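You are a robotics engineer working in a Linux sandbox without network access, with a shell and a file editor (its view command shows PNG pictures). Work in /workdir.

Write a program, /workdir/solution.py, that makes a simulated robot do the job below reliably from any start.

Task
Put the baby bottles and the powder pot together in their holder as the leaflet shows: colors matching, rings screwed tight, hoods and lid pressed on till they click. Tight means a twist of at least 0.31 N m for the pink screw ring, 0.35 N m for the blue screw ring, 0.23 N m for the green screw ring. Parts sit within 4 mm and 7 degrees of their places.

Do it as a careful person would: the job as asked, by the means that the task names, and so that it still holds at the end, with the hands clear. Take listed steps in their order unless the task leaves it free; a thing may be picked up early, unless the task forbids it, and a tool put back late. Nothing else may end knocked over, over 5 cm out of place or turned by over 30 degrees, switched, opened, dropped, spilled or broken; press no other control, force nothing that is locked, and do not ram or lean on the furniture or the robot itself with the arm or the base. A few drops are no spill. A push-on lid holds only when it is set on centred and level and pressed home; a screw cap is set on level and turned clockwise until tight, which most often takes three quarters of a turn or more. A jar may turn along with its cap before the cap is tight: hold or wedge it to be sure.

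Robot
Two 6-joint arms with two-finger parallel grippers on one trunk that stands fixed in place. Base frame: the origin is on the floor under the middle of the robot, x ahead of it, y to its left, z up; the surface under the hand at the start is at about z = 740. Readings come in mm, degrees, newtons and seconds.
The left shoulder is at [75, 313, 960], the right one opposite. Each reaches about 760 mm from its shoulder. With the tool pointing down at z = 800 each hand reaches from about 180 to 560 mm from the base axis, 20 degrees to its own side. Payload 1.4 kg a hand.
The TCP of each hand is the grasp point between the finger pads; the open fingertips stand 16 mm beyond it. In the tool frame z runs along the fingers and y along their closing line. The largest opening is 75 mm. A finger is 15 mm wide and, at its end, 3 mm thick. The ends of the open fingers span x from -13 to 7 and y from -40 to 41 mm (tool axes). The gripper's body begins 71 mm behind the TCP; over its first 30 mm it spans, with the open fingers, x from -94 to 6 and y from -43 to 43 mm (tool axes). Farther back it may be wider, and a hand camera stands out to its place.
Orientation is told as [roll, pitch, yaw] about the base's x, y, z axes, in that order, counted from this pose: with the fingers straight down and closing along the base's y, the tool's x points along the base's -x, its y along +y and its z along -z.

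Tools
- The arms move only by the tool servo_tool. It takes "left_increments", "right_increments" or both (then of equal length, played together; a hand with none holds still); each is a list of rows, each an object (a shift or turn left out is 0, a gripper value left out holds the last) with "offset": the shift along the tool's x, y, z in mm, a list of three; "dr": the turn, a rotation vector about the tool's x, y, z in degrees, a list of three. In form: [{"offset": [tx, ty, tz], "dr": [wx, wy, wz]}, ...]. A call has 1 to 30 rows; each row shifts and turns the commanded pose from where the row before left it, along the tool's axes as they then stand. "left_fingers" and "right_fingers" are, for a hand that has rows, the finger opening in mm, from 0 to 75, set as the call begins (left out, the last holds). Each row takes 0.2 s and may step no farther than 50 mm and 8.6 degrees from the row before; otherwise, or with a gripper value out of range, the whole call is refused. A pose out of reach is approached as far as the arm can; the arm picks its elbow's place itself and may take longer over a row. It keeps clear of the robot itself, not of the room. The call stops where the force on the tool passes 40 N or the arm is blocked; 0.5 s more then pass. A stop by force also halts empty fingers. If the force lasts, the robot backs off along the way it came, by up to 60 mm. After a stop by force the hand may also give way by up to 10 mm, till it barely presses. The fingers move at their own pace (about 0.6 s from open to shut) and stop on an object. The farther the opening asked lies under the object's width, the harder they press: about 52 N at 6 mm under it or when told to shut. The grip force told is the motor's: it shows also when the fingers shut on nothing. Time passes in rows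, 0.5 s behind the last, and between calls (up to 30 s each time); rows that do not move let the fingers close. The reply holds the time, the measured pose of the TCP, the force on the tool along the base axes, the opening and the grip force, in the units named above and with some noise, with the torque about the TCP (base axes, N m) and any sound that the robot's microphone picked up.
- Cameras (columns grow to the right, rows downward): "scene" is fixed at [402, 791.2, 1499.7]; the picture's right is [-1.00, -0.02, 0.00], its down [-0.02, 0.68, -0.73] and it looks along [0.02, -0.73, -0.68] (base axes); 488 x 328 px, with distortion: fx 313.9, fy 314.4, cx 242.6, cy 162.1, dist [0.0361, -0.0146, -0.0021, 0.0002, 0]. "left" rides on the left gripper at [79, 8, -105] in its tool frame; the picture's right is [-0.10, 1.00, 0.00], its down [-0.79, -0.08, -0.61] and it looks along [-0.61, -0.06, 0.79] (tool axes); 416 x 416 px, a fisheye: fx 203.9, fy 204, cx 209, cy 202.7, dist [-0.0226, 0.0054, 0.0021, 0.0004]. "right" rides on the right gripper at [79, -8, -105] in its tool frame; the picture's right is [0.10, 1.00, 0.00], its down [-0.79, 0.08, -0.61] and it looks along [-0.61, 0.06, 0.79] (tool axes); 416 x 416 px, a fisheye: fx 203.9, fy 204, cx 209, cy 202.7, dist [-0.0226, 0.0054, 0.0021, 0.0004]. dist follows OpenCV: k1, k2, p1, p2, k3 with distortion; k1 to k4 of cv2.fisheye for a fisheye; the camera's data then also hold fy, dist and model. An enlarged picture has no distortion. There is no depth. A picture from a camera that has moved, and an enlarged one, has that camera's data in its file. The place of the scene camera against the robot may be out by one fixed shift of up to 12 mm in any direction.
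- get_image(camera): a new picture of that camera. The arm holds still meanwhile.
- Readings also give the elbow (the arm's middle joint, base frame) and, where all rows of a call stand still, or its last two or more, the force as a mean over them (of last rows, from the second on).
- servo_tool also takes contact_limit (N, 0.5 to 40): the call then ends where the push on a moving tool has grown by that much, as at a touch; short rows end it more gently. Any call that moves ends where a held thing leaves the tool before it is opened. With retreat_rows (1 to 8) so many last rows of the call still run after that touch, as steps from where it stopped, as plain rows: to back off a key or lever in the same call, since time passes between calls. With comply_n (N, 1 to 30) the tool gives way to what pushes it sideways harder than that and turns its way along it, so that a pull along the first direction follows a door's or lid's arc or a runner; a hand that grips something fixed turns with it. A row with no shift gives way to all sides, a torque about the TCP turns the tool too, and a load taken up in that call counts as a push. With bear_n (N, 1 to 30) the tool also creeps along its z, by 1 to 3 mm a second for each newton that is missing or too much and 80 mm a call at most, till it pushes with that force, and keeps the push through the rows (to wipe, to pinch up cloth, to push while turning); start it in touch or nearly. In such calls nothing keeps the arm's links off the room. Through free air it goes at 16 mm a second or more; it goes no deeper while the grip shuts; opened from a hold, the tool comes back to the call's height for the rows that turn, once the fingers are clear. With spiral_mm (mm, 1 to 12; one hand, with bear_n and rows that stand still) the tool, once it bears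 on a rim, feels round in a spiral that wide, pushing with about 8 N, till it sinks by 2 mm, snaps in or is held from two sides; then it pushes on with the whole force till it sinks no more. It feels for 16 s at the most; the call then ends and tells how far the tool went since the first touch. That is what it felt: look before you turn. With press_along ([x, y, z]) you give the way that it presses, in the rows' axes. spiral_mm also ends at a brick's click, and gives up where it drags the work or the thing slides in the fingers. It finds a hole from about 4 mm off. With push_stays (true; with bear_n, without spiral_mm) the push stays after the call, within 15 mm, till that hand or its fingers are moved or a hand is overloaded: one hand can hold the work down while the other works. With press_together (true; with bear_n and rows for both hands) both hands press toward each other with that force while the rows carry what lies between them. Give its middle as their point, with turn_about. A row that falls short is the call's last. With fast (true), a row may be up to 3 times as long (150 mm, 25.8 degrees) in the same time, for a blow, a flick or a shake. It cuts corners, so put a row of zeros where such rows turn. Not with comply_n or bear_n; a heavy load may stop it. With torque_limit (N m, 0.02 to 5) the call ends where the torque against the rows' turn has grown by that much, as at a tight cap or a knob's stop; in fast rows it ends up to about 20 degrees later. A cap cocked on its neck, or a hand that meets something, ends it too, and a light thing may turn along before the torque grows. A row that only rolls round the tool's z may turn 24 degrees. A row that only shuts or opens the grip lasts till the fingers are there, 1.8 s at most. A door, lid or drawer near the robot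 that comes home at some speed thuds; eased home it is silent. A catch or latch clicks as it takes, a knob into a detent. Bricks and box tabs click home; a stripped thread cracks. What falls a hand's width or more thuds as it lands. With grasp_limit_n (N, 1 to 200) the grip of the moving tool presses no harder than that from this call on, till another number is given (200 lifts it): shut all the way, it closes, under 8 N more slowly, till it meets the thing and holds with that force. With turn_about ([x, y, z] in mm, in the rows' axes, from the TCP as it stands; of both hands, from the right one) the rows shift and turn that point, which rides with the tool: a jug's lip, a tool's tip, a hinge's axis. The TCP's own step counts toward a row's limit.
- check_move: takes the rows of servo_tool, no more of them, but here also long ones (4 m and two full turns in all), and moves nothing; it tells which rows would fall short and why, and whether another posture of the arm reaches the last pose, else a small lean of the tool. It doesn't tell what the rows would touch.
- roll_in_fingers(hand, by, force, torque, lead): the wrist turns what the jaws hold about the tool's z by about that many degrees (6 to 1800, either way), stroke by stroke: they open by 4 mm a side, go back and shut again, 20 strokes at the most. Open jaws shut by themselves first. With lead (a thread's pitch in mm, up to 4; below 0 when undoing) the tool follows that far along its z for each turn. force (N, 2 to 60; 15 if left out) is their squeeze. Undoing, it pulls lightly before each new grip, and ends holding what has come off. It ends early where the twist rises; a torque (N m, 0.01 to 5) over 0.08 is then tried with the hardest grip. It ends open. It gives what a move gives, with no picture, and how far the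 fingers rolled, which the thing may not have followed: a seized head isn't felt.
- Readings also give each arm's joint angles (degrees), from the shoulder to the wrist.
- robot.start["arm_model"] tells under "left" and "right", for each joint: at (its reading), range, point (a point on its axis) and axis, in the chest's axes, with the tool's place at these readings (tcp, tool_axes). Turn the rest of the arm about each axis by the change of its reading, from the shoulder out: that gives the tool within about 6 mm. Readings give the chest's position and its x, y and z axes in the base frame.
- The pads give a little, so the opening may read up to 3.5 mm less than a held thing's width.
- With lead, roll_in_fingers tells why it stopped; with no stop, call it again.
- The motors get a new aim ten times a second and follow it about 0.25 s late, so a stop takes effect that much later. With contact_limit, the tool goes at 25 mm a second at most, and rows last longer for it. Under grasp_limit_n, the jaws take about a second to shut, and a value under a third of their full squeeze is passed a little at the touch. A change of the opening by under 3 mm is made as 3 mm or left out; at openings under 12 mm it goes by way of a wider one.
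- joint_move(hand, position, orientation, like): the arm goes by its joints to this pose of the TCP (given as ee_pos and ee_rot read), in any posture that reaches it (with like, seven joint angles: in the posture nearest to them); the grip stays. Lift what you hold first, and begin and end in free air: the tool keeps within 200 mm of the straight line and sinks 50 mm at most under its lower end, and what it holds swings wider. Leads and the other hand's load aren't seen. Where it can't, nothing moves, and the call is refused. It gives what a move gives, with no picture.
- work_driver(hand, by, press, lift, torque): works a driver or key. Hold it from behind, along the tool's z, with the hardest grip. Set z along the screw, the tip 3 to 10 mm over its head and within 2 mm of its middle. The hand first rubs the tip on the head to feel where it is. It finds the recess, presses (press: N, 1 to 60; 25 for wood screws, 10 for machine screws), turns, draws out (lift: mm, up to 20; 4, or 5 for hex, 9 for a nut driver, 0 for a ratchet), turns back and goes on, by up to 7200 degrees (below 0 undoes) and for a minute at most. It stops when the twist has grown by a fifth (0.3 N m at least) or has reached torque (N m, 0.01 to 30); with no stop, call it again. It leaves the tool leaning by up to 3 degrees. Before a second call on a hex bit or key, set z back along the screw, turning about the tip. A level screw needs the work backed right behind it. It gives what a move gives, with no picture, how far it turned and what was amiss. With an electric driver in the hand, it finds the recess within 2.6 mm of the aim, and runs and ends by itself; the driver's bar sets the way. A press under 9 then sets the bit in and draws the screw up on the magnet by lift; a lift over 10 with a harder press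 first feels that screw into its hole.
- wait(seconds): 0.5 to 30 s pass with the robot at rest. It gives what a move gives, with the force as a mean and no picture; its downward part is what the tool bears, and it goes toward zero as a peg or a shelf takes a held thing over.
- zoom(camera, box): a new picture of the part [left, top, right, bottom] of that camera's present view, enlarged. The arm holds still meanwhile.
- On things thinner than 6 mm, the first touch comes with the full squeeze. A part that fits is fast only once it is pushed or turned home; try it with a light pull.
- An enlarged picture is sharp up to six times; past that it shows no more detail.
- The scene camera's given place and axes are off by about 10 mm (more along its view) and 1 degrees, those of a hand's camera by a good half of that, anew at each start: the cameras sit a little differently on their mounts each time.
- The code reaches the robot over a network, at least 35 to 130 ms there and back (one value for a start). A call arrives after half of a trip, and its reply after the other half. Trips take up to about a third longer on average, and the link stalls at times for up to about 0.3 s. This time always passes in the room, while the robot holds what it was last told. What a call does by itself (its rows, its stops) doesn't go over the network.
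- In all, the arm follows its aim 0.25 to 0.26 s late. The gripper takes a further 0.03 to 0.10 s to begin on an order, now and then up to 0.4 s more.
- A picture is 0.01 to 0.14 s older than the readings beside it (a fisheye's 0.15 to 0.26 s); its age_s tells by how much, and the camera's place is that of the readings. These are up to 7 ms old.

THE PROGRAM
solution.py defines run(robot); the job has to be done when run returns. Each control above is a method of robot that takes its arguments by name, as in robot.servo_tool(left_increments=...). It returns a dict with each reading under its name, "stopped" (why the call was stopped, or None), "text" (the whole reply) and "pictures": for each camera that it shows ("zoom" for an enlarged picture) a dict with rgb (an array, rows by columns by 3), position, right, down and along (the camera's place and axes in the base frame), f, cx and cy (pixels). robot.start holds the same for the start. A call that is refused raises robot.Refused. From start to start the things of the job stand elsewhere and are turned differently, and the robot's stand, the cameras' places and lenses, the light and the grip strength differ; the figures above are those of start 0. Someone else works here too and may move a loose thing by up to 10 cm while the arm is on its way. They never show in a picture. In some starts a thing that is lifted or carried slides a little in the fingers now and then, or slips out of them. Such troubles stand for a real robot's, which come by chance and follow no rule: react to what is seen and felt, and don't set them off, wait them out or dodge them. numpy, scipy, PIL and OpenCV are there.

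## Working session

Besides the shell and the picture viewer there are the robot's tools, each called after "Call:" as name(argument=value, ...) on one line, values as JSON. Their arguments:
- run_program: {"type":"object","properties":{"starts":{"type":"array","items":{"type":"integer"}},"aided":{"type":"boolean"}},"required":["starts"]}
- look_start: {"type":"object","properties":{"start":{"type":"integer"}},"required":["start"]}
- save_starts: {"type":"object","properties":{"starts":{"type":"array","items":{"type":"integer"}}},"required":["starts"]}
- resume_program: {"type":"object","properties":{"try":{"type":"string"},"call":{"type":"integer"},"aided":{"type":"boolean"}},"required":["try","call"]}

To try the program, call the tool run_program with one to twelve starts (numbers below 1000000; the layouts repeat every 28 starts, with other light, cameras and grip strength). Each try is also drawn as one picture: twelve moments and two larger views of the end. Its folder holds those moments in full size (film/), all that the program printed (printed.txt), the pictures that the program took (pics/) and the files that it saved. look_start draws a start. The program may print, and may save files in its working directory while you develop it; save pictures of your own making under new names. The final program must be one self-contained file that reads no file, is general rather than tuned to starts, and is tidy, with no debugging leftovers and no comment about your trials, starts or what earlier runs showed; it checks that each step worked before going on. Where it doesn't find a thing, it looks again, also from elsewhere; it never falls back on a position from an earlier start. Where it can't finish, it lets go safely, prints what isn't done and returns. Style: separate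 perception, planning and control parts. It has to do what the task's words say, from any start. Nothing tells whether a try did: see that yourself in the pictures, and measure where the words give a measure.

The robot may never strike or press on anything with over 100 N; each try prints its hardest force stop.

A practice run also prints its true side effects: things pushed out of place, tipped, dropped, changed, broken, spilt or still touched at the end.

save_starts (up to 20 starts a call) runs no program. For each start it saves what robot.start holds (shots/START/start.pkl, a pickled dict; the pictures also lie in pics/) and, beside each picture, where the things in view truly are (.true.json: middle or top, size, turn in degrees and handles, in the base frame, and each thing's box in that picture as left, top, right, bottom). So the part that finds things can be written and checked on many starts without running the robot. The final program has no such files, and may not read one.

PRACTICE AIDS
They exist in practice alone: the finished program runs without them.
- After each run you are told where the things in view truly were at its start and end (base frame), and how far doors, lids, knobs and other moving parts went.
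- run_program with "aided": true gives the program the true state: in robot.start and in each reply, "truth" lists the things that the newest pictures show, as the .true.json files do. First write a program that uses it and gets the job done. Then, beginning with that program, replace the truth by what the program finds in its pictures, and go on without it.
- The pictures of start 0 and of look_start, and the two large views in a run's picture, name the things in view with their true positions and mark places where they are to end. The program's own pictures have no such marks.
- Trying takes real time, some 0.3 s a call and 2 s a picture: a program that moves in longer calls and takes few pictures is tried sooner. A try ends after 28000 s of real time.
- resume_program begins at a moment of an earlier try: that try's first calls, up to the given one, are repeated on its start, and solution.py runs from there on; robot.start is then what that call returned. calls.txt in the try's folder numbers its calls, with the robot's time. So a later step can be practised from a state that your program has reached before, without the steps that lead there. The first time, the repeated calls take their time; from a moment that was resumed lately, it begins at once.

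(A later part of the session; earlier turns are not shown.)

```bash
cd /workdir; wc -l src/*.py; sed -n 1,330p src/h_plan.py
```

```text
   216 src/a_geometry.py
   261 src/b_models.py
   299 src/c_vision.py
   120 src/d_calibration.py
   211 src/e_search.py
   119 src/f_room.py
   166 src/g_closeup.py
   547 src/h_plan.py
   277 src/i_control.py
   691 src/j_job.py
  2907 total


# =============================================================================
# Planning
# =============================================================================

SPINS = np.arange(0.0, 360.0, 10.0)
BLOCKER_COST = 8.0
HOP_COST = 3.0
ROLLING = ("bottle", "feeder", "pot", "hood")
TWIST = 50.0
RING_PUSH = 18.0   # a ring binds unless it is pushed onto its bottle
STAND_OFF = 140.0
OTHER = {"left": "right", "right": "left"}


@dataclass
class Handling:
    """How a kind of part is gripped and set in its place."""
    height: float   # of the grip on the part's axis
    depth: float    # of the grip beyond the TCP
    floor: float    # the height on the part that the fingertips stay over
    width: float
    opening: float
    force: float
    early: float    # how far over its last height it is let go
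    gate: float     # how far over that it has to be centred
    lift: float     # how far over that it is clear of its stack
    leeway: float   # how far over that it may seem to be when it is in its place
    ease: float     # the lean of the tool that begins to make setting it in place harder
    leans: tuple = ((-60, 70),)
    skew: float = 0.0   # of the fingers' closing line against the square to the part's axis
    least: float = 0.0   # the opening that the fingers shut to at most
    give: float = 4.0   # by how much the opening may differ from the width
    care: float = 1.0   # how much an awkward posture counts when it is set in its place
    push: float = 0.0   # how hard it may have to be pressed to go home
    bias: float = 0.0   # how much nearer to the camera its seat lies than it looks

    def __post_init__(self):
        self.lean = np.concatenate([np.arange(low, high + 1, 2.5) for low, high in self.leans])
        lean = self.lean[:, None] + 0 * SPINS
        tip = (FINGERTIP - self.depth) * np.cos(np.radians(lean)) + 8.0 * np.abs(np.sin(np.radians(lean)))
        height = np.maximum(self.height, self.floor + tip)
        rotations = about(2, SPINS) @ about(0, self.skew) @ tool_rotation(0.0, lean)
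        self.grasps = pose(height[..., None] * Z, rotations) @ pose(-self.depth * Z)


HANDLING = {
    "bottle": Handling(72.0, 8.0, 0.0, 51.3, 68, 40, 0.0, 30, 55, 12.0, 28),
    "pot": Handling(40.0, 8.0, 30.0, 51.5, 68, 40, 0.0, 30, 55, 12.0, 28),
    "vent": Handling(87.5, 8.0, 0.0, 33.5, 48, 22, 8.0, 9, 100, 5.0, 40, ((-110, 135),)),
    "teat": Handling(9.0, 10.5, 9.0, 22.4, 44, 8, 7.0, 10, 33, 5.5, 9, least=22.0, give=2.4, care=2.5),
    "ring": Handling(7.0, 10.5, 2.5, 51.3, 66, 45, 6.4, 16, 62, 7.5, 15),
    "feeder": Handling(107.5, 8.0, 96.0, 51.3, 66, 59, 0.0, 30, 55, 12.0, 22),
    "hood": Handling(24.0, 6.0, 10.0, 50.3, 66, 40, 0.0, 13, 56, 7.5, 14, give=8.0, care=1.6, push=25.0),
    "lid": Handling(7.0, 10.5, 2.5, 51.3, 66, 59, 0.0, 13, 40, 6.0, 14, care=1.6, push=25.0, bias=1.3),
    "well": Handling(12.0, 8.0, 5.0, 63.7, 74, 59, 0.0, 0, 45, 0.0, 45),
}
# Grips that only serve to bring a part out of a tight or a far place: a vent's tube, its head with the very
# fingertips, a ring's collar, a teat's tip, and the side of what has fallen over.
SPARE_GRIPS = {
    **{kind: [replace(HANDLING[kind], leans=((-135, -62.5), (72.5, 135)))] for kind in ROLLING},
    "vent": [Handling(48.0, 11.5, 0.0, 7.4, 24, 22, 0.0, 0, 0, 0.0, 45, ((-135, -65), (82.5, 135))),
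             *(replace(HANDLING["vent"], depth=10.5, opening=45, skew=skew) for skew in (-12.0, 12.0))],
    "ring": [Handling(18.0, 11.5, 16.0, 43.0, 58, 25, 0.0, 0, 0, 0.0, 45, ((-60, 57.5),))],
    "teat": [Handling(29.0, 11.0, 0.0, 10.0, 32, 8, 0.0, 0, 0, 0.0, 45, give=6.0)],
}
# The second hand's grip on a feeder's body while the ring is tightened.
STEADYING = Handling(42.0, 1.0, 0.0, 51.3, 75, 59, 0.0, 0, 0, 0.0, 0, ((-90, -90),))


class Mishap(Exception):
    """A step did not go as planned."""


@dataclass
class Carry:
    """One hand takes a part and sets it down. grasp is the tool in the part's frame, end the tool's last pose."""
    hand: str
    part: Part
    handling: Handling
    lean: float
    grasp: np.ndarray
    goal: Part
    end: np.ndarray
    cost: float


@dataclass
class Hold:
    """A part in a hand. inside is its pose in tool axes now, taken the same at first, origin its former pose."""
    hand: str
    part: Part
    handling: Handling
    inside: np.ndarray
    taken: np.ndarray
    origin: np.ndarray

    @property
    def foot(self):
        return self.inside[:3, 3]

    @property
    def swung(self):
        """Whether the tool now has to lean far, and much more than at first, to hold the part upright."""
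        now, first = (angle_between(place[:3, 2], -Z) for place in (self.inside, self.taken))
        return now > max(first + 8, 26)

    @property
    def skin(self):
        """The load's surface in tool axes; a well stands for the whole holder."""
        offsets = WELL_OFFSETS - WELL_OFFSETS[WELL_ORDER.index(self.part.colour)] if self.part.kind == "well" else [0]
        return np.vstack([apply(self.inside, self.part.shape.skin + offset * X) for offset in offsets])


def approach_height(part):
    """How far over its grasp the open fingers are clear of a part."""
    handling = HANDLING[part.kind]
    if part.axis[2] < 0.9:
        return max(45.0, part.shape.radius + 36)
    return max(handling.lift, 45.0, part.shape.height - handling.height + 22)


def strain(points):
    """A quick guess, for each hand, of how awkward it is to work at points on the table."""
    radius = np.array([length(flat(points - arm_base(hand))) for hand in SIDE])
    return (np.maximum(radius - 440, 0) / 90) ** 2 + (np.maximum(290 - radius, 0) / 60) ** 2


def cheapest(costs):
    return min(own.min() for own in costs.values())


def longest_run(flags):
    """First index and length of the longest run of true flags round a circle."""
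    twice = np.r_[flags, flags]
    return max(((i, int(np.argmin(np.r_[twice[i:i + len(flags)], False]))) for i in range(len(flags))),
               key=lambda run: run[1])


def hands_apart(hand, tools, other_tool):
    """The gap between the two open hands, for each pose of one of them."""
    (own, own_radii), (other, other_radii) = (gripper_balls(h, WIDEST) for h in (hand, OTHER[hand]))
    distances = length(apply(tools, own)[:, :, None] - apply(other_tool, other))
    return (distances - other_radii - own_radii[:, None]).min((1, 2))


def overreach(hand, q, opening, push):
    """How deep the commanded pose lies in the robot's own body, which it refuses, when the tool pushes down."""
    middles, radii = gripper_balls(hand, opening)
    commands = forward(hand, q + GIVE * joint_torques(hand, q, np.zeros(3), -push * Z))
    return (radii - body_distance(apply(commands, middles))).max(1)


def paced(hand, route, speed):
    """Joint angles along a route, one set for each row of at most speed mm."""
    knots = np.linspace(0, len(route) - 1, 24 * (len(route) - 1) + 1)
    fine = np.stack([np.interp(knots, np.arange(len(route)), column) for column in route.T], 1)
    poses = forward(hand, fine)
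    steps = inverse(poses[:-1]) @ poses[1:]
    cost = np.maximum(length(steps[:, :3, 3]), 6.0 * length(turn_vector(steps[:, :3, :3])))
    done = np.r_[0, np.cumsum(cost + 1e-6)]
    count = int(np.ceil(done[-1] / speed))
    count += min(count - 1, 2)
    pace = np.minimum(np.minimum(np.arange(1, count + 1), np.arange(count, 0, -1)), 3.0)
    marks = np.cumsum(pace) / pace.sum() * done[-1]
    return np.stack([np.interp(marks, done, column) for column in fine.T], 1)


class Planner:
    """Chooses grasps, resting places and ways for the arms.

    site holds the wells as they are to stand, stacks the kinds of part that go into each, and failed the carries
    that went wrong, so that they are next tried in another way. grace is by how much the margins are narrowed.
    """

    def __init__(self, models, room, parts):
        self.models, self.room, self.parts = models, room, parts
        self.site, self.stacks, self.failed, self.grace = self.wells, dict(STACKS), [], 0.0
        self.front = min(part.centre[0] for part in parts)

    @property
    def wells(self):
        return [part for part in self.parts if part.kind == "well"]

    def others(self, *parts):
        return [other for other in self.parts if other not in parts]

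    def moving_with(self, part):
        return self.wells if part.kind == "well" else [part]

    def stack(self, well):
        return [well] + sorted((p for p in self.parts if p.well is well), key=lambda p: STEPS.index(p.kind))

    def later(self, part, well):
        """What will stand round a part when its turn comes."""
        step = STEPS.index(part.kind)
        stacks = [Part(kind, own.colour, pose()).seated(own) for own in self.site for kind in self.stacks[own.colour]
                  if STEPS.index(kind) < step + (own is not well)]
        return self.site + stacks + [p for p in self.others(part) if p.loose and STEPS.index(p.kind) >= step]

    def gaps(self, hand, q, opening, obstacles, load=np.zeros((0, 3))):
        """How far the arm and its load stay from the table, the robot's body, the room and each obstacle."""
        middles, radii = gripper_balls(hand, opening)
        tools, joints = self.models[hand].tool(q), arm_chain(hand, q)[1]
        forearm = joints[:, 3:4] + np.array([[0.0], [0.25], [0.5]]) * (joints[:, 2:3] - joints[:, 3:4])
        points = np.concatenate([forearm, apply(tools, np.vstack([middles, load]))], 1)
        radii = np.r_[np.full(3, 38.0), radii, np.zeros(len(load))]
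        gaps = np.full((3 + len(obstacles), len(q)), 99.0)
        gaps[0] = (points[..., 2] - TABLE - radii).min(1)
        gaps[1] = (body_distance(points) - radii)[:, 3:].min(1)
        gaps[2] = (self.room.distance(points) - radii).min(1)
        for row, part in zip(gaps[3:], obstacles):
            near = (length(points[:, ::3] - part.centre) < 150).any(1)
            row[near] = (part.shape.distance(apply(inverse(part.pose), points[near])) - radii).min(1)
        return gaps

    def rate(self, hand, tools, lift, opening, obstacles, ease, push=0.0, under_way=False):
        """The cost of working at each tool pose, coming down from lift mm above it; inf where that can't be.

        A plan that is under way has narrower margins, so that it need not be given up for a small correction.
        """
        model, grace = self.models[hand], min(self.grace + 3.0 * under_way, 7.0)
        q, high = model.nearest(tools, self.grace), model.nearest(shifted(tools, lift * Z), 2 * grace)
        room = np.minimum(joint_room(q), joint_room(high)) + grace / 2
        fit = (room > 2.5) & (np.minimum(q[..., 2], high[..., 2]) > 21 - grace) & (np.abs(tools[..., 2, 1]) < 0.65)
        costs = np.full(fit.shape, np.inf)
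        if fit.any():
            q, gaps = q[fit], self.gaps(hand, q[fit], opening, obstacles) + grace
            price = np.r_[np.inf, np.inf, [BLOCKER_COST if part.loose else np.inf for part in obstacles]]
            leaning = (angle_between(tools[fit][:, :3, 2], -Z) / ease) ** 2 + 6 * tools[fit][:, 2, 1] ** 2
            cramped = 1.5 * ramp(room[fit], 14, 2) ** 2 + 0.3 * (q[:, 5] / 90) ** 2
            stretched = 2 * ramp(q[:, 2], 55, 21) ** 2 + 4 * ramp(q[:, 2], 40, 21) ** 2
            crowded = (2 * ramp(gaps[1:], 16, 2) ** 2 + np.where(gaps[1:] < 2, price[:, None], 0)).sum(0)
            crowded += 12 * ramp(overreach(hand, q, opening, push), 0, 30) if push else 0
            costs[fit] = np.where(gaps[0] < max(1.5, grace - 2), np.inf, leaning + cramped + stretched + crowded)
        return costs

    def blindness(self, hand, tools, obstacles):
        """For each tool pose, the cost of what stands in the camera's line of sight to the fingertips."""
        line = apply(tools, np.linspace(self.models[hand].mount[:3, 3], 40 * Z, 6)[:4])
        gaps = [part.shape.distance(apply(inverse(part.pose), line)).min(-1) for part in obstacles]
        return 2.5 * ramp(np.min(gaps, 0), 28, 4)

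    def picks(self, part, obstacles, handling=None):
        """For each hand, the costs of taking the part or of setting it down there, by lean and spin."""
        handling = handling or HANDLING[part.kind]
        tools = part.frame @ handling.grasps
        askew = np.abs(SPINS % 180 - 90) * (part.kind == "well")   # the holder is best gripped along its length
        tools[:, askew > 30] = np.nan
        if part.kind == "well":
            obstacles = obstacles + [part.at(part.pose @ pose(way * WELL_PITCH * X)) for way in (-1, 1)]
        return {hand: self.rate(hand, tools, approach_height(part), handling.opening, obstacles, 45) + (askew / 15) ** 2
                for hand in SIDE}

    def seats(self, goal, obstacles):
        handling = HANDLING[goal.kind]
        tools = shifted(goal.frame @ handling.grasps, handling.early * Z)
        past = 4 * ramp(handling.lean, 58, 75)[:, None]   # the camera then looks past the stack
        terms = handling.lift, handling.opening, obstacles, handling.ease, handling.push
        return {hand: handling.care * self.rate(hand, tools, *terms) + self.blindness(hand, tools, obstacles) + past
                for hand in SIDE}

    def still_fits(self, carry):
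        """Whether a carry's grasp can be taken as things now stand."""
        part, opening = carry.part, carry.handling.opening
        obstacles = [p.at(p.pose, fixed=True) for p in self.others(*self.moving_with(part))]
        tools = (part.frame @ carry.grasp)[None]
        return np.isfinite(self.rate(carry.hand, tools, 30.0, opening, obstacles, 45, under_way=True)[0])

    def stance(self, hold, goal, now):
        """The tool pose that sets a held part down at its goal, not far from the pose now; None if there is none."""
        handling, spins = hold.handling, np.arange(0.0, 1 if goal.kind == "well" else 360, 5.0)
        tools = goal.frame @ pose(rotation=about(2, spins)) @ inverse(hold.inside)
        tips = apply(tools[0], gripper_balls(hold.hand, handling.width)[0])[:, 2].min()
        tools = shifted(tools, Z * (handling.early if goal.well else np.clip(TABLE + 2 - tips, 0, 8)))
        obstacles = [p.at(p.pose, fixed=True) for p in self.others(*self.moving_with(hold.part))]
        lift, ease, push = (handling.lift, handling.ease, handling.push) if goal.well else (30.0, 45, 0.0)
        costs = self.rate(hold.hand, tools, lift, handling.opening, obstacles, ease, push, under_way=True)
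        costs += angle_between(tools[:, :3, 0], now[:3, 0]) / 120
        costs += self.blindness(hold.hand, tools, obstacles) if goal.well else 0
        return tools[costs.argmin()] if np.isfinite(costs.min()) else None

    def refuge(self, hold, now):
        """A tool pose that puts a held part back where it was, or else on a free place of the table."""
        part = hold.part.at(hold.origin)
        back = [[part]] if part.skin[:, 2].min() < TABLE + 12 else []
        free = list(itertools.islice(self.resting_places(hold.part), 60 * part.loose))
        places = free + back if part.kind == "teat" else back + free   # a teat is best taken anew from an easy place
        stances = (self.stance(replace(hold, inside=inside), rest, now)
                   for inside in (hold.inside, hold.taken) for ways in places for rest in ways)
        return next((tool for tool in stances if tool is not None), None)

    def touch(self, part):
        """The hand and the tool pose with which shut fingertips best rest on a part's top."""
        top = part.foot + part.shape.height * Z
        tools = pose(top, tool_rotation(SPINS, np.arange(0.0, 41.0, 5.0)[:, None])) @ pose(-FINGERTIP * Z)
        obstacles = [other for other in self.others(part) if other.well is not part.well]
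        costs = {hand: self.rate(hand, tools, 30.0, 0.0, obstacles, 15, HANDLING[part.kind].push) for hand in SIDE}
        hand = min(costs, key=lambda own: costs[own].min())
        if np.isinf(costs[hand].min()):
            raise Mishap("there is no room to press it")
        return hand, tools.reshape(-1, 4, 4)[costs[hand].argmin()]

    def viewpoint(self, hold, hover, top, tried):
        """A new tool pose near hover from which the camera looks down on a stack's top, past what the hand holds."""
        model, gripper = self.models[hold.hand], gripper_blocks(hold.handling.width)
        offsets = [radius * direction(SPINS[::3]) + height * Z for radius, height in ((52, 5), (52, 40), (30, 40))]
        tools = shifted(hover, np.vstack(offsets + [5 * Z]))
        q, rim = model.joints(tools), top.centre + (top.shape.radius + 4) * direction(SPINS[::2])
        gaps = self.gaps(hold.hand, np.nan_to_num(q), hold.handling.width, self.others(hold.part), hold.skin).min(0)
        costs = 3 * ramp(joint_room(q), 8, 0) + 99 * (joint_room(q) < 0) + 20 * ramp(gaps, 16, 0) ** 2
        costs += sum(2.0 * (length((tools - tool)[:, :3, 3]) < 40) for tool in tried)
        for index, tool in enumerate(tools):
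            camera = tool @ model.mount
            sight = top.centre - camera[:3, 3]
            bodies = [(block, tool) for block in gripper] + [(hold.part.shape, tool @ hold.inside)]
            askew = ((angle_between(sight, -Z) - 14) / 22) ** 2 + (angle_between(sight, camera[:3, 2]) / 45) ** 4
            costs[index] += askew + 6 * occluded(camera[:3, 3], rim, bodies).mean() + (tool - hover)[2, 3] / 60
        return tools[costs.argmin()]

    def join(self, part, picks, goal, places, handling=None):
        """The best carry. Both ends share the lean; only for the holder they share the spin, too."""
        handling, options = handling or HANDLING[part.kind], []
        for hand in SIDE:
            rest = places[hand] if part.kind == "well" else places[hand].min(1, keepdims=True)
            total = picks[hand] + rest
            for failed in (carry for carry in self.failed if carry.part is part and carry.hand == hand):
                total = total + 1.5 * ramp(np.abs(handling.lean - failed.lean), 12, 0)[:, None]
            row, spin = np.unravel_index(total.argmin(), total.shape)
```

```bash
cd /workdir; sed -n 330,760p src/h_plan.py
```

```text
            row, spin = np.unravel_index(total.argmin(), total.shape)
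            last = spin if part.kind == "well" else places[hand][row].argmin()
            end = shifted(goal.frame @ handling.grasps[row, last], handling.early * Z * bool(goal.well))
            options.append(Carry(hand, part, handling, handling.lean[row], handling.grasps[row, spin], goal, end,
                                 total[row, spin]))
        return min(options, key=lambda carry: carry.cost)

    def resting_places(self, part, well=None, reserved=np.zeros((0, 3))):
        """Free places on the table for a part on its way to a well, the most promising first."""
        spots = np.array(box(np.arange(self.front, 620, 22.0), np.arange(-500, 501, 22.0), [TABLE]))
        taken = np.vstack([other.skin for other in self.others(part) + self.site] + [reserved])
        margin = np.minimum(length(flat(spots[:, None] - taken)).min(1), self.room.space(spots) + 6) - part.shape.reach
        promise = ((strain(part.centre)[:, None] + 0.4 * strain(spots)).min(0) + length(spots - part.centre) / 600
                   + (strain((well or part).foot)[:, None] + strain(spots)).min(0) + 2 * ramp(margin, 70, 15) ** 2)
        lying = part.kind == "vent" or part.kind in ROLLING and abs(part.axis[2]) < 0.9
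        promise[(margin < 18) | (length(flat(spots - part.centre)) < 45) & (not lying)] = np.inf
        while np.isfinite(promise.min()):
            spot = spots[promise.argmin()]
            promise[length(spots - spot) < 40] = np.inf
            ways = [part.at(resting_pose(spot - part.shape.centre[2] * direction(azimuth), azimuth,
                                         *(FALLEN_RESTS | USUAL_RESTS)[part.kind][0]))
                    for azimuth in SPINS[::2] if lying]
            yield [part.at(pose(spot))][:part.kind != "vent"] + [
                way for way in ways
                if self.room.space(way.skin).min() > 10 and length(flat(way.skin[:, None] - taken)).min() > 14]

    def hop(self, part, reserved=np.zeros((0, 3))):
        """The carry to a resting place from which the part gets to its well best, at the cost of both."""
        well, others = self.well_for(part), self.others(part)
        grips = [(handling, self.picks(part, others, handling))
                 for handling in [HANDLING[part.kind]] + SPARE_GRIPS.get(part.kind, [])]
        handling, picks = min(grips, key=lambda grip: cheapest(grip[1]) + 3 * (grip is not grips[0]))
        later, goal = self.later(part, well), part.seated(well)
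        seats, options = self.seats(goal, later), []
        for ways in itertools.islice(self.resting_places(part, well, reserved), 50 * np.isfinite(cheapest(picks))):
            for rest in ways:
                carry = self.join(part, picks, rest, self.picks(rest, others, handling), handling)
                if np.isfinite(carry.cost):
                    carry.cost += min(self.join(rest, self.picks(rest, later), goal, seats).cost, 15.0)
                    options.append(carry)
            if len(options) >= (10 if part.axis[2] > 0.9 and part.kind != "vent" else 40):
                break
        return min(options, key=lambda carry: carry.cost, default=None)

    def well_for(self, part):
        """The well that a loose part is meant for: the one it is over, or else by its rank from right to left."""
        alike = sorted((p for p in self.parts if p.loose and p.name == part.name), key=lambda p: p.centre[1])
        filled = [p.well.colour for p in self.parts if p.kind == part.kind and p.well]
        colours = [c for c in WELL_ORDER if (part.kind, part.colour) in kit({c: self.stacks[c]}) and c not in filled]
        wells = sorted((well for well in self.site if well.colour in colours), key=lambda well: well.foot[1])
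        under = [w for w in wells if length(flat(w.foot - part.centre)) < 22 and part.centre[2] > TABLE + 70]
        return (under + [wells[alike.index(part)]])[0]

    def unblocked(self, carry, depth=0):
        """The carry itself or, where a loose part is in its way, the carry that takes that one aside."""
        if carry is None or not np.isfinite(carry.cost) or depth > 3:
            raise Mishap("there is no way to take it")
        obstacles = [part for part in self.others(carry.part) if part.loose]
        tools = np.array([carry.part.frame @ carry.grasp, carry.end])
        opening = carry.handling.opening
        gaps = self.gaps(carry.hand, self.models[carry.hand].nearest(tools), opening, obstacles)[3:].min(1)
        if gaps.min(initial=99) >= 2:
            return carry
        blocker = obstacles[gaps.argmin()]
        reserved = apply(tools, gripper_balls(carry.hand, opening)[0]).reshape(-1, 3)
        return self.unblocked(self.hop(blocker, reserved), depth + 1)

    def somehow(self, plan, *arguments):
        """What a way of planning yields, with narrower margins if nothing else helps."""
        for grace in (0.0, 2.5, 5.0, 6.5):
            self.grace = grace
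            with suppress(Mishap):
                return plan(*arguments)
        raise Mishap("there is no way to take it")

    def next_carry(self, part, hops):
        """The next carry on a loose part's way into the holder; hops tells how many it has had."""
        well, others = self.well_for(part), self.others(part)
        picks, goal = self.picks(part, others), part.seated(well)
        carry = self.join(part, picks, goal, self.seats(goal, others))
        if carry.cost > HOP_COST * (1 + hops) + cheapest(picks) or np.isinf(carry.cost):
            hop = self.hop(part)
            if hop and hop.cost + HOP_COST * (1 + hops) < carry.cost:
                carry = hop
        return self.unblocked(carry)

    def rescue(self):
        """A carry that brings out a part which could not be taken once the holder is filled, if there is one."""
        for part in (p for p in self.parts if p.loose):
            well = self.well_for(part)
            later = cheapest(self.picks(part, self.later(part, well)))
            if later > 5 and later > 2 + cheapest(self.picks(part, self.others(part))):
                return self.unblocked(self.hop(part))
        return None

    def site_costs(self, feet):
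        """For holders whose wells stand at the given feet, a guess of what the job would cost."""
        radius = np.array([length(flat(feet - arm_base(hand))) for hand in SIDE])
        screwing = ((np.maximum(radius - 440, 0) / 45) ** 2 + (np.maximum(290 - radius, 0) / 30) ** 2).min(0)
        costs = screwing[:, :3].sum(1) + 3 * (ramp(self.room.distance(feet + 60 * Z), 130, 50) ** 2).sum(1)
        for part in (p for p in self.parts if p.loose):
            there = strain(feet[:, WELL_ORDER.index(self.well_for(part).colour)])
            direct = (np.maximum(strain(part.centre)[:, None], there) + 2 * there).min(0)
            costs += np.minimum(direct, HOP_COST + strain(part.centre).min() + 2 * there.min(0))
            gap = length(flat(feet[:, :, None] - part.skin[::3])).min((1, 2)) - 50
            costs += HOP_COST * np.where(gap < 6, 1.0, 0.2 * ramp(gap, 50, 6))
        return costs

    def holder_carry(self):
        """Chooses where the holder is to stand and tells the next carry toward that; none if it stands well."""
        wells = self.site = self.wells
        poses = np.array(box(np.arange(self.front, 540, 15.0), np.arange(-300, 301, 20.0), np.arange(-180, 180, 10.0)))
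        feet = flat(poses)[:, None] + WELL_OFFSETS[:, None] * direction(poses[:, 2:]) + wells[0].foot[2] * Z
        swing = np.abs(wrap(poses[:, 2] - heading(wells[0].pose[:3, 0])))
        keep = (self.room.space(feet).min(1) > 48) & (swing < 115) & (feet[..., 0].min(1) >= self.front)
        costs = self.site_costs(feet[keep]) + 2 * HOP_COST + swing[keep] / 60
        staying = self.site_costs(np.array([[well.foot for well in wells]]))[0]
        picks = {index: self.picks(wells[index], self.others(*wells)) for index in (1, 2)}
        for place in poses[keep][np.argsort(costs)[:min(200, np.sum(costs < staying))]]:
            site = holder_wells(flat(place), place[2])
            in_way = [part for part in self.others(*wells)
                      if min(length(flat(part.skin - well.foot)).min() for well in site) < 56]
            rest = [part for part in self.others(*wells, *in_way)]
            carry = min((self.join(wells[i], picks[i], site[i], self.picks(site[i], rest)) for i in picks),
                        key=lambda option: option.cost)
            if np.isfinite(carry.cost):
                self.site = site
                if not in_way:
                    return self.unblocked(carry)
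                return self.unblocked(self.hop(in_way[0]))
        if staying > costs.min(initial=np.inf) + 25:
            raise Mishap("the holder is out of reach")
        return None

    @staticmethod
    def detours(start, goal):
        """Ways between two sets of joint angles, from the straight one to those that rise or draw the arm in."""
        up = np.array([0, -1, 0, 1, 0, 0])
        rises = sorted(itertools.product((0, 6, 13, 22), repeat=2), key=sum)
        for first, second in rises:
            yield [start + first * up, goal + second * up]
        for drawn_in in ([10, 90, 70], [-8, 85, 80]):
            for first, second in rises:
                middle = [np.r_[q[0], drawn_in, 90, q[5]] for q in (start, goal)]
                yield [start + first * up, *middle, goal + second * up]

    def route(self, hand, start, goal, opening, obstacles, load, upright=None):
        """Joint angles on the clearest way through the air. upright is an axis of the tool that has to stay so."""
        model, best = self.models[hand], (-np.inf, None)
        for knots in self.detours(start, goal):
            knots = np.clip(knots, JOINT_MIN + 1, JOINT_MAX - 1)
            path = np.vstack([start, paced(hand, np.vstack([start, knots, goal]), 20.0)])
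            tools = model.tool(path)
            if upright is not None:
                level = model.joints(turned(tools, align(tools[:, :3, :3] @ upright, Z), tools[:, :3, 3]))[1:-1]
                path[1:-1] = np.where(joint_room(level)[:, None] > 0, level, path[1:-1])
            gaps = self.gaps(hand, path, opening, obstacles, load)
            gone = np.r_[0, np.cumsum(length(np.diff(tools[:, :3, 3], axis=0)))]
            wanted = np.minimum(gaps[:, :1] + 0.1 * gone, gaps[:, -1:] + 0.1 * (gone[-1] - gone)).clip(max=25)
            score = (gaps - wanted).min() + 3
            if score > best[0] + 1:
                best = (score, path[1:])
            if score >= 0:
                break
        return best[1]

    def stroke(self, ring, hands=SIDE):
        """The hand and the tool poses of the best clockwise stroke round a ring."""
        handling, options = HANDLING["ring"], []
        tools = ring.frame @ handling.grasps[np.isin(handling.lean, np.arange(0, 46, 5))]
        obstacles = [part for part in self.others(ring) if part.well is not ring.well]
        for hand in hands:
            for row, costs in zip(tools, self.rate(hand, tools, 50.0, handling.opening, obstacles, 20, RING_PUSH)):
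                first, count = longest_run(costs < min(costs.min() + 3, BLOCKER_COST))
                run = (first + np.arange(count))[::-1][:19] % len(SPINS)
                if count > 4:
                    options.append((600 / (10 * len(run) - 10) + costs[run].mean(), hand, row[run]))
        if not options:
            raise Mishap("there is no room to turn it")
        return min(options, key=lambda option: option[0])[1:]

    def lifting(self, feeder):
        """The carry that takes a feeder out of its well and back into it."""
        others = self.others(feeder)
        return self.unblocked(self.join(feeder, self.picks(feeder, others), feeder, self.seats(feeder, others)))

    def margins(self, hand, tools, obstacles, load=np.zeros((0, 3))):
        """For each pose of the open hand, the lesser of the degrees left to its joints and of the mm left round it."""
        q = self.models[hand].joints(tools)
        room = np.minimum(joint_room(q), np.nan_to_num(q[:, 2]) - 21)
        fit = room > 0
        if fit.any():
            room[fit] = np.minimum(room[fit], self.gaps(hand, q[fit], WIDEST, obstacles, load).min(0) - 15)
        return room

    def meeting(self, hold):
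        """Where in the air a held feeder is best twisted: the pose of the tool that holds it and that of the other.

        The feeder leans toward the side of the hand on its ring, so that both hands come from above.
        """
        helper, obstacles, count = OTHER[hold.hand], self.others(hold.part), len(SPINS)
        grips, holds = pose(rotation=about(2, SPINS)) @ inverse(hold.inside), STEADYING.grasps[0]
        swept = (np.arange(count)[:, None] - np.arange(int(TWIST / 10) + 1)) % count
        apart = hands_apart(hold.hand, grips, holds[0])[swept].min(-1)
        apart = apart[(np.arange(count) - np.arange(count)[:, None]) % count]
        options = []
        for x, y, z, azimuth in itertools.product((340, 390), (-40, 40), (930, 985, 1040), (105, 125)):
            frame = pose([x, y, z], about(2, SIDE[hold.hand] * azimuth) @ about(1, 45)) @ pose(-hold.part.shape.centre)
            twisting = self.margins(hold.hand, frame @ grips, obstacles, hold.skin)[swept].min(-1)
            steadying = np.min([self.margins(helper, frame @ holds @ pose(-back * Z), obstacles) + back / 20
                                for back in (0, STAND_OFF / 2, STAND_OFF)], 0)
            scores = np.minimum(np.minimum(steadying[:, None], twisting), apart - 12)
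            spin, own = np.unravel_index(scores.argmax(), scores.shape)
            if scores.max() > 2:
                options.append((min(scores.max(), 14) - z / 40, frame @ grips[own], frame @ holds[spin]))
        if not options:
            raise Mishap("there is no room for both hands")
        return max(options, key=lambda option: option[0])[1:]
```

```bash
cd /workdir; for d in runs/*_start*; do s=${d##*start}; if [ $((s % 28)) -eq 11 ] || [ $((s % 28)) -eq 12 ]; then echo "$d ($((s % 28))): $(tail -3 $d/printed.txt | tr '\n' '|' | cut -c1-200)"; fi; done; ls runs/079_start319 runs/079_start319/pics | head -20; ls dev
```

```text
runs/011_start11 (11): 
runs/023_start12 (12): 
runs/049_start11 (11): blue ring: there is no way to take it|Not done: green hood, yellow lid, pink hood, blue hood, blue ring|time 1422 calls 727 cpu 301|
runs/049_start12 (12): put away: the left arm was stopped|Not done: green hood, green ring, green bottle|time 1527 calls 856 cpu 234|
runs/054_start39 (11): amber teat: it does not sit right|Not done: amber teat (not found), green hood, green ring|time 1754 calls 999 cpu 323|
runs/054_start40 (12): amber teat: it does not sit right|Not done: amber teat (not found), green hood, green ring|time 1572 calls 911 cpu 235|
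runs/055_start39 (11): 24.5 seen 24.3 2.5 [-1.   0.3 23.3] [  -3.    1. -100.]|24.5 shaken 24.3 3.0 [-1.5  0.3 24.7] [  -5.    0. -100.]|empty 25.4 0.1|
runs/055_start40 (12): 24.5 seen 24.3 2.3 [-2.8  0.3 20.4] [  -0.    0. -100.]|24.5 shaken 24.3 2.8 [-2.9  0.3 20.7] [  -1.    0. -100.]|empty 26.1 0.0|
runs/056_start67 (11): amber teat: it slipped out of the fingers|Not done: amber teat (not found), blue hood, blue ring|time 1614 calls 884 cpu 334|
runs/056_start68 (12): teal vent: the green bottle is not where it was seen before|All parts are in their places, tight and clicked.|time 1707 calls 958 cpu 249|
runs/057_start68 (12): amber teat: the fingers did not get hold of it|amber teat: the fingers did not get hold of it|amber teat: the fingers did not get hold of it|
runs/058_start68 (12): 
runs/060_start95 (11): blue ring: there is no way to take it|Not done: green hood, pink hood, yellow lid, blue hood, blue ring|time 1228 calls 724 cpu 202|
runs/061_start123 (11): blue ring: there is no way to take it|Not done: blue hood, blue ring|time 1351 calls 790 cpu 189|
runs/062_start123 (11): the fingers did not get hold of it|
runs/062_start67 (11): 
runs/062_start95 (11): 
runs/063_start11 (11): 
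runs/063_start123 (11): the hand does not get to it|the hand does not get to it|the fingers did not get hold of it|
runs/063_start151 (11): the hand does not get to it|
runs/063_start179 (11): the hand does not get to it|the hand does not get to it|withdraw: the right arm was stopped|
runs/063_start207 (11): the hand does not get to it|the hand does not get to it|
runs/063_start39 (11): 
runs/063_start67 (11): 
runs/063_start95 (11): 
runs/064_start123 (11): 
runs/064_start151 (11): there is no way to take it|there is no way to take it|there is no way to take it|
runs/064_start179 (11): the fingers did not get hold of it|
runs/064_start207 (11): 
runs/064_start67 (11): the fingers did not get hold of it|there is no way to take it|there is no way to take it|
runs/064_start95 (11): there is no way to take it|there is no way to take it|there is no way to take it|
runs/065_start123 (11): 
runs/065_start151 (11): 
runs/065_start179 (11): 
runs/065_start207 (11): 
runs/065_start67 (11): 
runs/065_start95 (11): 
runs/066_start235 (11): blue ring: there is no way to take it|Not done: blue hood, blue ring|time 1479 calls 847 cpu 184|
runs/068_start124 (12): teal vent: there is no way to take it|Not done: pink hood, yellow lid, green hood, blue hood, blue ring, amber teat, green ring, amber teat, pink ring, amber teat, teal vent|time 701 calls 390 cpu 154
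runs/068_start263 (11): blue ring: the hand does not get to it|All parts are in their places, tight and clicked.|time 1658 calls 951 cpu 156|
runs/072_start123 (11): there is no way to take it|there is no way to take it|there is no way to take it|
runs/072_start151 (11): there is no way to take it|there is no way to take it|there is no way to take it|
runs/072_start179 (11): there is no way to take it|there is no way to take it|there is no way to take it|
runs/072_start207 (11): there is no way to take it|there is no way to take it|there is no way to take it|
runs/072_start67 (11): there is no way to take it|there is no way to take it|there is no way to take it|
runs/072_start95 (11): there is no way to take it|there is no way to take it|there is no way to take it|
runs/073_start179 (11): 
runs/073_start207 (11): 
runs/073_start67 (11): 
runs/073_start95 (11): 
runs/074_start152 (12): teal vent: the fingers did not get hold of it|All parts are in their places, tight and clicked.|time 1571 calls 917 cpu 230|
runs/079_start319 (11): blue ring: there is no way to take it|blue ring: there is no way to take it|Not done: blue hood, blue ring|
runs/079_start320 (12): teal vent: the fingers did not get hold of it|teal vent: the fingers did not get hold of it|All parts are in their places, tight and clicked.|
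runs/079_start319:
calls.txt
film
film.png
pics
printed.txt
solution.py

runs/079_start319/pics:
000_left.json
000_left.png
000_right.json
000_right.png
000_scene.json
000_scene.png
005_zoom.json
005_zoom.png
006_zoom.json
006_zoom.png
009_zoom.json
b.py
b40.py
b41.py
b42.py
b43.py
b44.py
band.py
bb.py
bias.py
build.sh
c1.py
cal2.pkl
cal20.pkl
cal8.pkl
calb2.pkl
calb20.pkl
calb8.pkl
cc.py
cm.py
col.py
dc.py
dr.py
e1.py
e2.py
e3.py
e4.py
e5.py
e6.py
e60.py
e61.py
e62.py
e7.py
e8.py
e90.py
e_1.py
ed.py
far_060_start82.pkl
far_060_start84.pkl
far_060_start85.pkl
far_060_start90.pkl
far_060_start92.pkl
far_060_start99.pkl
far_061_start101.pkl
far_061_start102.pkl
far_061_start114.pkl
far_061_start93.pkl
far_061_start94.pkl
far_061_start97.pkl
far_061_start98.pkl
far_066_start103.pkl
far_066_start105.pkl
far_066_start107.pkl
far_066_start108.pkl
far_066_start109.pkl
far_066_start111.pkl
far_068_start115.pkl
far_068_start116.pkl
far_068_start117.pkl
far_068_start119.pkl
far_068_start124.pkl
far_068_start132.pkl
far_068_start156.pkl
far_072_start123.pkl
far_072_start151.pkl
far_072_start179.pkl
far_072_start207.pkl
far_072_start67.pkl
far_072_start95.pkl
fh.py
fh_new.py
fing.py
flex.py
fm.py
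fr.py
frp.py
g1.pkl
g1.py
g2.py
g3.py
gate.py
gate2.py
gate3.py
gv.py
hf.py
hf2.py
hs.py
hue.pkl
hue.py
hv.py
jj.py
k.py
kin0.py
l1.py
l2.py
l3.py
lam.py
lay.py
lg.sh
lib.py
lj.py
lk.py
m1.py
miss.py
mm.py
mont.py
mt.py
mt2.py
mt3.py
near.py
o1.txt
o2.txt
o3.txt
o4.txt
p1.out
p1.pkl
p1.py
p10.py
p11.py
p11a.txt
p11b.txt
p12.py
p12a.txt
p12b.txt
p13.py
p1a.pkl
p1b.pkl
p1c.pkl
p1d.pkl
p1e.pkl
p2.py
p3.py
p4.py
p5.py
p6.pkl
p6.py
p7.out
p7.pkl
p7.py
p8.py
p9.py
pl.py
pm.py
pnp.py
pr2.py
prof.py
q1.py
q10.py
q2.py
q3.py
q4.py
q5.py
q6.py
q7.py
q8.py
q9.py
rect.py
reg.py
reg2.py
reg3.py
rel.py
rel2.py
repnp.py
rm.py
rm2.py
room0.pkl
room1.pkl
room10.pkl
room11.pkl
room12.pkl
room13.pkl
room14.pkl
room15.pkl
room16.pkl
room17.pkl
room18.pkl
room19.pkl
room2.pkl
room20.pkl
room21.pkl
room22.pkl
room23.pkl
room24.pkl
room25.pkl
room26.pkl
room27.pkl
room3.pkl
room4.pkl
room5.pkl
room6.pkl
room7.pkl
room8.pkl
room9.pkl
roomview.py
s1.py
s2.py
s3.py
s4.py
s5.py
slips.py
sq.py
ss.py
stand.py
stat.py
stock0.pkl
stock1.pkl
stock10.pkl
stock11.pkl
stock12.pkl
stock13.pkl
stock14.pkl
stock15.pkl
stock16.pkl
stock17.pkl
stock18.pkl
stock19.pkl
stock2.pkl
stock20.pkl
stock21.pkl
stock22.pkl
stock23.pkl
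stock24.pkl
stock25.pkl
stock26.pkl
stock27.pkl
stock3.pkl
stock4.pkl
stock5.pkl
stock6.pkl
stock7.pkl
stock8.pkl
stock9.pkl
sv.py
t1.py
t10.py
t11.py
t12.py
t13.py
t14.py
t15.py
t16.py
t17.py
t18.py
t19.py
t2.py
t20.py
t21.py
t22.py
t23.py
t24.py
t3.py
t4.py
t5.py
t6.py
t7.py
t8.py
t9.py
tg.py
tg2.py
tilt.py
tl.py
top.py
tw.py
tw.sh
v.py
vents.pkl
why.py
ww.py
```

```bash
cd /workdir; ls exp; grep -l "far_" dev/*.py exp/*.py; cat dev/q10.py; cat exp/z_far.py 2>/dev/null; sed -n '/^JOINT_MIN/,/^def joint_torques/p' src/a_geometry.py | head -130
```

```text
common.py
e1.py
e2.py
e3.py
e4.py
e5.py
e6.py
fr.py
p1.py
p2.py
p3.py
p4.py
z_drop.py
z_far.py
z_lim.py
z_log.py
z_reach.py
z_teat.py
z_teat2.py
zcheck.py
zk.py
zq.py
zring.py
zstrip.py
zt.py
zz.py
dev/q4.py
dev/q5.py
import re,glob,numpy as np
for f in sorted(glob.glob('/workdir/runs/0[5-7]*/log.txt')):
    L=open(f).read().split('\n'); groups={}
    for l in L:
        m=re.search(r'fit_tilted pic(\d+) (\w+ \w+)@\[(.*?)\]/(\d+) d\[(.*?)\] score ([\d.]+)(?: \[(.*?) \[(.*?)\] yaw .* tilt (\d+))?',l)
        if m: groups.setdefault((m[1],m[2]),[]).append(m)
    for k,g in groups.items():
        if len(g)>1 and 'vent' not in k[1] and g[0][9]:
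            sc=np.array([float(m[6]) for m in g]); adj=sc-0.15*(np.arange(len(g))>0); b=adj.argmax()
            print(f.split('/')[-2],k,'n',len(g),'first %.2f'%sc[0],'alt %.2f tilt %s'%(sc[1:].max(),g[1+sc[1:].argmax()][4]),'TAKEN' if b else '','true tilt',g[0][9],g[0][7])

def run(robot):
    job = Job(robot); _S['job'] = job; job.take_stock(); pl = job.planner
    ring = max((p for p in job.parts if p.kind == 'ring'), key=lambda p: p.centre[0])
    def looked(self, handling):
        for tag in ('open', 'shut'):
            if tag == 'shut': self.shut(handling)
            guess = ring.at(shifted(ring.pose, 8 * Z))
            pic = self.close_up([guess], 25); s = fit_loose(pic, guess, [])
            corner = apply(self.tool, [7.5, 0, 15]) - s.part.foot
            log('FAR', tag, _fmt(pic), _fmt(s), 'foot in tool', apply(inverse(self.tool), s.part.foot).round(1), 'corner height %.1f radial %.1f' % (corner[2], corner @ unit(flat(self.tool[:3, 2]))), 'w', self.opening, 'q', self.q, 'F', self.reading('ft_force'))
        if self.holds(handling): return True
        self.open(handling.opening); return False
    Arm.grip = looked
    for _ in range(5):
        try:
            job.carry(pl.somehow(pl.next_carry, ring, 0))
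        except Mishap as m: print(m); job.let_go()
        if ring.centre[0] < 700: break
JOINT_MIN = np.array([-148.0, -88.0, 14.0, -88.0, 2.0, -118.0])
JOINT_MAX = np.array([173.0, 118.0, 175.0, 88.0, 178.0, 118.0])
# Degrees per N m by which a joint gives: unseen by its motor, and in all with the motor's soft control.
FLEX = np.array([0.06, 0.06, 0.07, 0.5, 0.5, 0.5])
GIVE = FLEX + np.degrees(1 / np.array([80.0, 80.0, 80.0, 10.0, 10.0, 10.0]))


def unit(v):
    v = np.asarray(v, float)
    return v / np.maximum(np.linalg.norm(v, axis=-1, keepdims=True), 1e-12)


def length(v):
    return np.linalg.norm(v, axis=-1)


def wrap(angle):
    return (angle + 180.0) % 360.0 - 180.0


def heading(v):
    return np.degrees(np.arctan2(v[..., 1], v[..., 0]))


def direction(angle):
    a = np.radians(angle)
    return np.stack([np.cos(a), np.sin(a), 0.0 * a], -1)


def angle_between(a, b):
    return np.degrees(np.arccos(np.clip(np.sum(unit(a) * unit(b), -1), -1, 1)))


def flat(v):
    return np.asarray(v, float) * [1.0, 1.0, 0.0]


def ramp(x, low, high):
    return np.clip((x - low) / (high - low), 0.0, 1.0)


def about(axis, angle):
    """Rotations about the coordinate axis 0, 1 or 2; the angle may be an array."""
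    a = np.radians(np.asarray(angle, float))
    i, j = (axis + 1) % 3, (axis + 2) % 3
    m = np.zeros(a.shape + (3, 3))
    m[..., axis, axis] = 1.0
    m[..., i, i] = m[..., j, j] = np.cos(a)
    m[..., j, i] = np.sin(a)
    m[..., i, j] = -np.sin(a)
    return m


def turn(vector):
    shape = np.shape(vector)
    return Rotation.from_rotvec(np.reshape(vector, (-1, 3)), degrees=True).as_matrix().reshape(shape + (3,))


def turn_vector(matrix):
    return Rotation.from_matrix(matrix).as_rotvec(degrees=True)


def align(a, b):
    """The smallest rotation that takes direction a to direction b."""
    return turn(unit(np.cross(a, b) + [1e-10, 0, 0]) * angle_between(a, b)[..., None])


def pose(position=(0.0, 0.0, 0.0), rotation=np.eye(3)):
    position, rotation = np.asarray(position, float), np.asarray(rotation, float)
    t = np.zeros(np.broadcast_shapes(position.shape[:-1], rotation.shape[:-2]) + (4, 4))
    t[..., :3, :3], t[..., :3, 3], t[..., 3, 3] = rotation, position, 1.0
    return t


def rotated(rotation, v):
    return np.einsum("...ij,...j->...i", rotation, v)


def inverse(t):
    back = np.swapaxes(t[..., :3, :3], -1, -2)
    return pose(-rotated(back, t[..., :3, 3]), back)


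def apply(t, points):
    """One point or a list of points, moved by one pose or by each of several."""
    points = np.asarray(points, float)
    moved = points @ np.swapaxes(t[..., :3, :3], -1, -2)
    return moved + (t[..., :3, 3] if points.ndim == 1 else t[..., None, :3, 3])


def shifted(t, offset):
    return pose(t[..., :3, 3] + offset, t[..., :3, :3])


def turned(t, rotation, centre):
    return pose(centre + rotated(rotation, t[..., :3, 3] - centre), rotation @ t[..., :3, :3])


def blend(a, b, share):
    """Poses on the straight way from a to b."""
    share = np.asarray(share, float)[..., None]
    swing = turn_vector(a[:3, :3].T @ b[:3, :3])
    return pose(a[:3, 3] + share * (b[:3, 3] - a[:3, 3]), a[:3, :3] @ turn(share * swing))


def tool_rotation(yaw, lean):
    """Fingers closing level; a positive lean swings them away from the camera's side."""
    return about(2, yaw) @ about(1, -np.asarray(lean, float)) @ DOWN


def arm_base(hand):
    return np.array([60.0, 300.0 * SIDE[hand], 960.0])


def arm_chain(hand, q):
    """Tool pose, joint origins and joint axes for one or many sets of joint angles."""
    s, q = SIDE[hand], np.asarray(q, float)
    r1 = about(2, -s * q[..., 0])
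    r2 = r1 @ about(1, q[..., 1])
    r3 = r2 @ about(1, q[..., 2] - 90)
    r4 = r3 @ about(1, q[..., 3] - 90)
    r5 = r4 @ about(0, s * (q[..., 4] - 90))
    tool = r5 @ about(2, s * q[..., 5]) @ DOWN
    shoulder = arm_base(hand) + 20.0 * r1[..., 0]
    elbow = shoulder + UPPER_ARM * r2[..., 2]
    knuckle = elbow + r3 @ FOREARM
    wrist = knuckle - WRIST_LINK * r4[..., 2]
    origins = np.stack([arm_base(hand) + 0 * wrist, shoulder, elbow, knuckle, wrist, wrist], -2)
    pitch = r1[..., 1]
    axes = np.stack([-s * r1[..., 2], pitch, pitch, pitch, s * r4[..., 0], s * r5[..., 2]], -2)
```

```bash
cd /workdir; sed -n '/^class ArmModel/,/^class /p' src/*.py | head -80; grep -n '"ring"' src/b_models.py; sed -n '/^def gripper_blocks/,$p' src/b_models.py | head -70
```

```text
class ArmModel:
    """Turns joint readings into the tool's true pose and back; it also knows its camera's mount and tint.

    The errors are, in turn: joint offsets, joint sag per N m, a shift of the TCP, the base's lean, the tool's shift
    and lean. The TCP's shift comes about in the joints, none of which adds more than MOST_SHIFT degrees to it.
    """
    MOST_SHIFT = 8.6
    USUAL = np.array([-0.2, 0, 0.3, 0, 0, 0, 0, 0.04, 0, 0.32, 0.2, 0,
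                      1, 0, -2.3, -0.1, -0.65, 0, -0.5, 0.35, -1, 0, -0.3, 0])
    SPREAD = np.array([0.5, 0.5, 0.6, 3.5, 2.2, 3.5, 0.01, 0.02, 0.04, 0.15, 0.25, 0.01,
                       3, 2.5, 2.5, 0.2, 0.4, 0.01, 0.6, 0.6, 1.2, 0.3, 0.2, 0.2])
    PLAY = np.array([0.16, 0.045, 0.025, 0.05, 0.06, 0.06])

    def __init__(self, hand, mount):
        self.hand, self.mount, self.tint = hand, mount, WOOD_TINT
        self.terms, self.errors = np.zeros_like(self.USUAL), self.USUAL

    def adjust(self, terms):
        """Sets the errors in units of their spread. The wrist's offsets turn the tool but hardly shift its TCP."""
        self.terms, self.errors = terms.copy(), self.USUAL + self.SPREAD * terms
        pitch, swing, roll = self.errors[3:6]
        self.errors[12:15] += [4.0 * pitch, SIDE[self.hand] * (0.7 * roll - 1.2 * swing), -0.6 * pitch]

    def joint_error(self, q, slack):
        q = np.clip(q, JOINT_MIN, JOINT_MAX)
        shift = np.linalg.inv(jacobian(self.hand, q))[..., :3] @ self.errors[12:15]
        shift /= np.maximum(np.abs(shift).max(-1, keepdims=True) / self.MOST_SHIFT, 1.0)
        return self.errors[:6] + self.errors[6:12] * gravity_load(self.hand, q) + shift - self.PLAY * slack

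    def ends(self):
        base = turned(pose(), turn(self.errors[15:18]), arm_base(self.hand))
        return base, pose(self.errors[18:21], turn(self.errors[21:24]))

    def tool(self, q, slack=0.0):
        base, tip = self.ends()
        return base @ forward(self.hand, q + self.joint_error(q, slack)) @ tip

    def joints(self, tool):
        base, tip = self.ends()
        true = inverse_kinematics(self.hand, inverse(base) @ tool @ inverse(tip))
        q, near = true - self.errors[:6], joint_room(true) > -20
        for _ in range(4):
            q[near] = true[near] - self.joint_error(q[near], 0.0)
        return q

    def nearest(self, tool, most=8):
        """Joint angles for tool poses; at the end of its reach the tool leans outward by a few degrees at most."""
        q, tcp = self.joints(tool), tool[..., :3, 3]
        sideways = np.cross(unit(flat(tcp - arm_base(self.hand))), Z)
        for lean in range(1, int(most) + 1):
            short = (joint_room(q) < 1) | ~(q[..., 2] > 21)
            if not short.any():
                break
            leaning = self.joints(turned(tool, turn(lean * sideways), tcp))
            q = np.where((short & (joint_room(leaning) > joint_room(q)))[..., None], leaning, q)
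        return q


# =============================================================================
# Perception: finding the parts
# =============================================================================

# The ways in which a part rests: the tilt of its axis and the height of its origin over the table.
USUAL_RESTS = {"well": [(0, PLATE)], "vent": [(81, 3.3), (0, 10)]}
FALLEN_RESTS = {"bottle": [(90, 25.8)], "pot": [(90, 26)], "hood": [(90, 26), (180, 45)], "teat": [(110, 16.4)],
                "ring": [(90, 26), (180, 21.5)], "lid": [(180, 12)], "feeder": [(90, 26)]}


@dataclass
class Sighting:
120:    "ring": Shape([(19, 0), (26, 0), (26, 13.3), (21.9, 13.3), (21.9, 21.5), (14.3, 21.5), (14.3, 13.3),
138:SEATS = {"pot": 0.0, "bottle": 0.0, "vent": 27.0, "teat": 117.0, "feeder": 0.0, "ring": 101.3, "lid": 52.0,
141:STACKS = {**dict.fromkeys(BOTTLE_COLOURS, ("bottle", "vent", "teat", "ring", "hood")), "yellow": ("pot", "lid")}
def gripper_blocks(opening):
    pieces = [half for piece in FINGER_PIECES for half in np.split(finger_points(piece, opening), 2)]
    return [Block(piece) for piece in pieces] + list(PALM)


# Sections of a finger as (z, lowest x, thickness).
FINGER_SECTIONS = ((FINGERTIP, -7, 2.5), (7, -12, 3), (-2, -19, 5), (-11, -28, 6.5), (-20, -36, 9), (-30, -45, 12),
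                   (-35, -62, 14), (-40, -79, 17), (-46, -96, 20), (-58, -96, 28))


def body_distance(points):
    """About how far points lie from the robot's mast, from its deck and from the bases of its arms."""
    x, y, z = np.moveaxis(points, -1, 0)
    deck, base = np.stack([x - 176, z - 854]), np.stack([np.hypot(x - 60, np.abs(y) - 300) - 72, z - 1000])
    return np.min([x - 110] + [np.hypot(*np.maximum(d, 0)) + np.minimum(d.max(0), 0) for d in (deck, base)], 0)


def gripper_balls(hand, opening):
    """Middles (tool axes) and radii of balls that together stand for the fingers, palm, wrist and camera."""
    finger = [(x, y, z) for z, low, thickness in FINGER_SECTIONS
              for x in np.linspace(low, 8, int((8 - low) / 13) + 2) for y in (0, thickness)]
    palm = box(np.linspace(-86, 0, 6), np.linspace(-38, 38, 5), [-72, -93])
    wrist = box([-44], [0], [-125, -166, -200])
    camera = [(x, 8 * SIDE[hand], -126) for x in (15, 35, 55)] + [(82, 8 * SIDE[hand], -122)]
    radii = 2 * len(finger) * [0] + len(palm) * [11] + len(wrist) * [38] + [14, 14, 14, 18]
    return np.vstack([finger_points(finger, opening), palm, wrist, camera]), np.array(radii, float)
```

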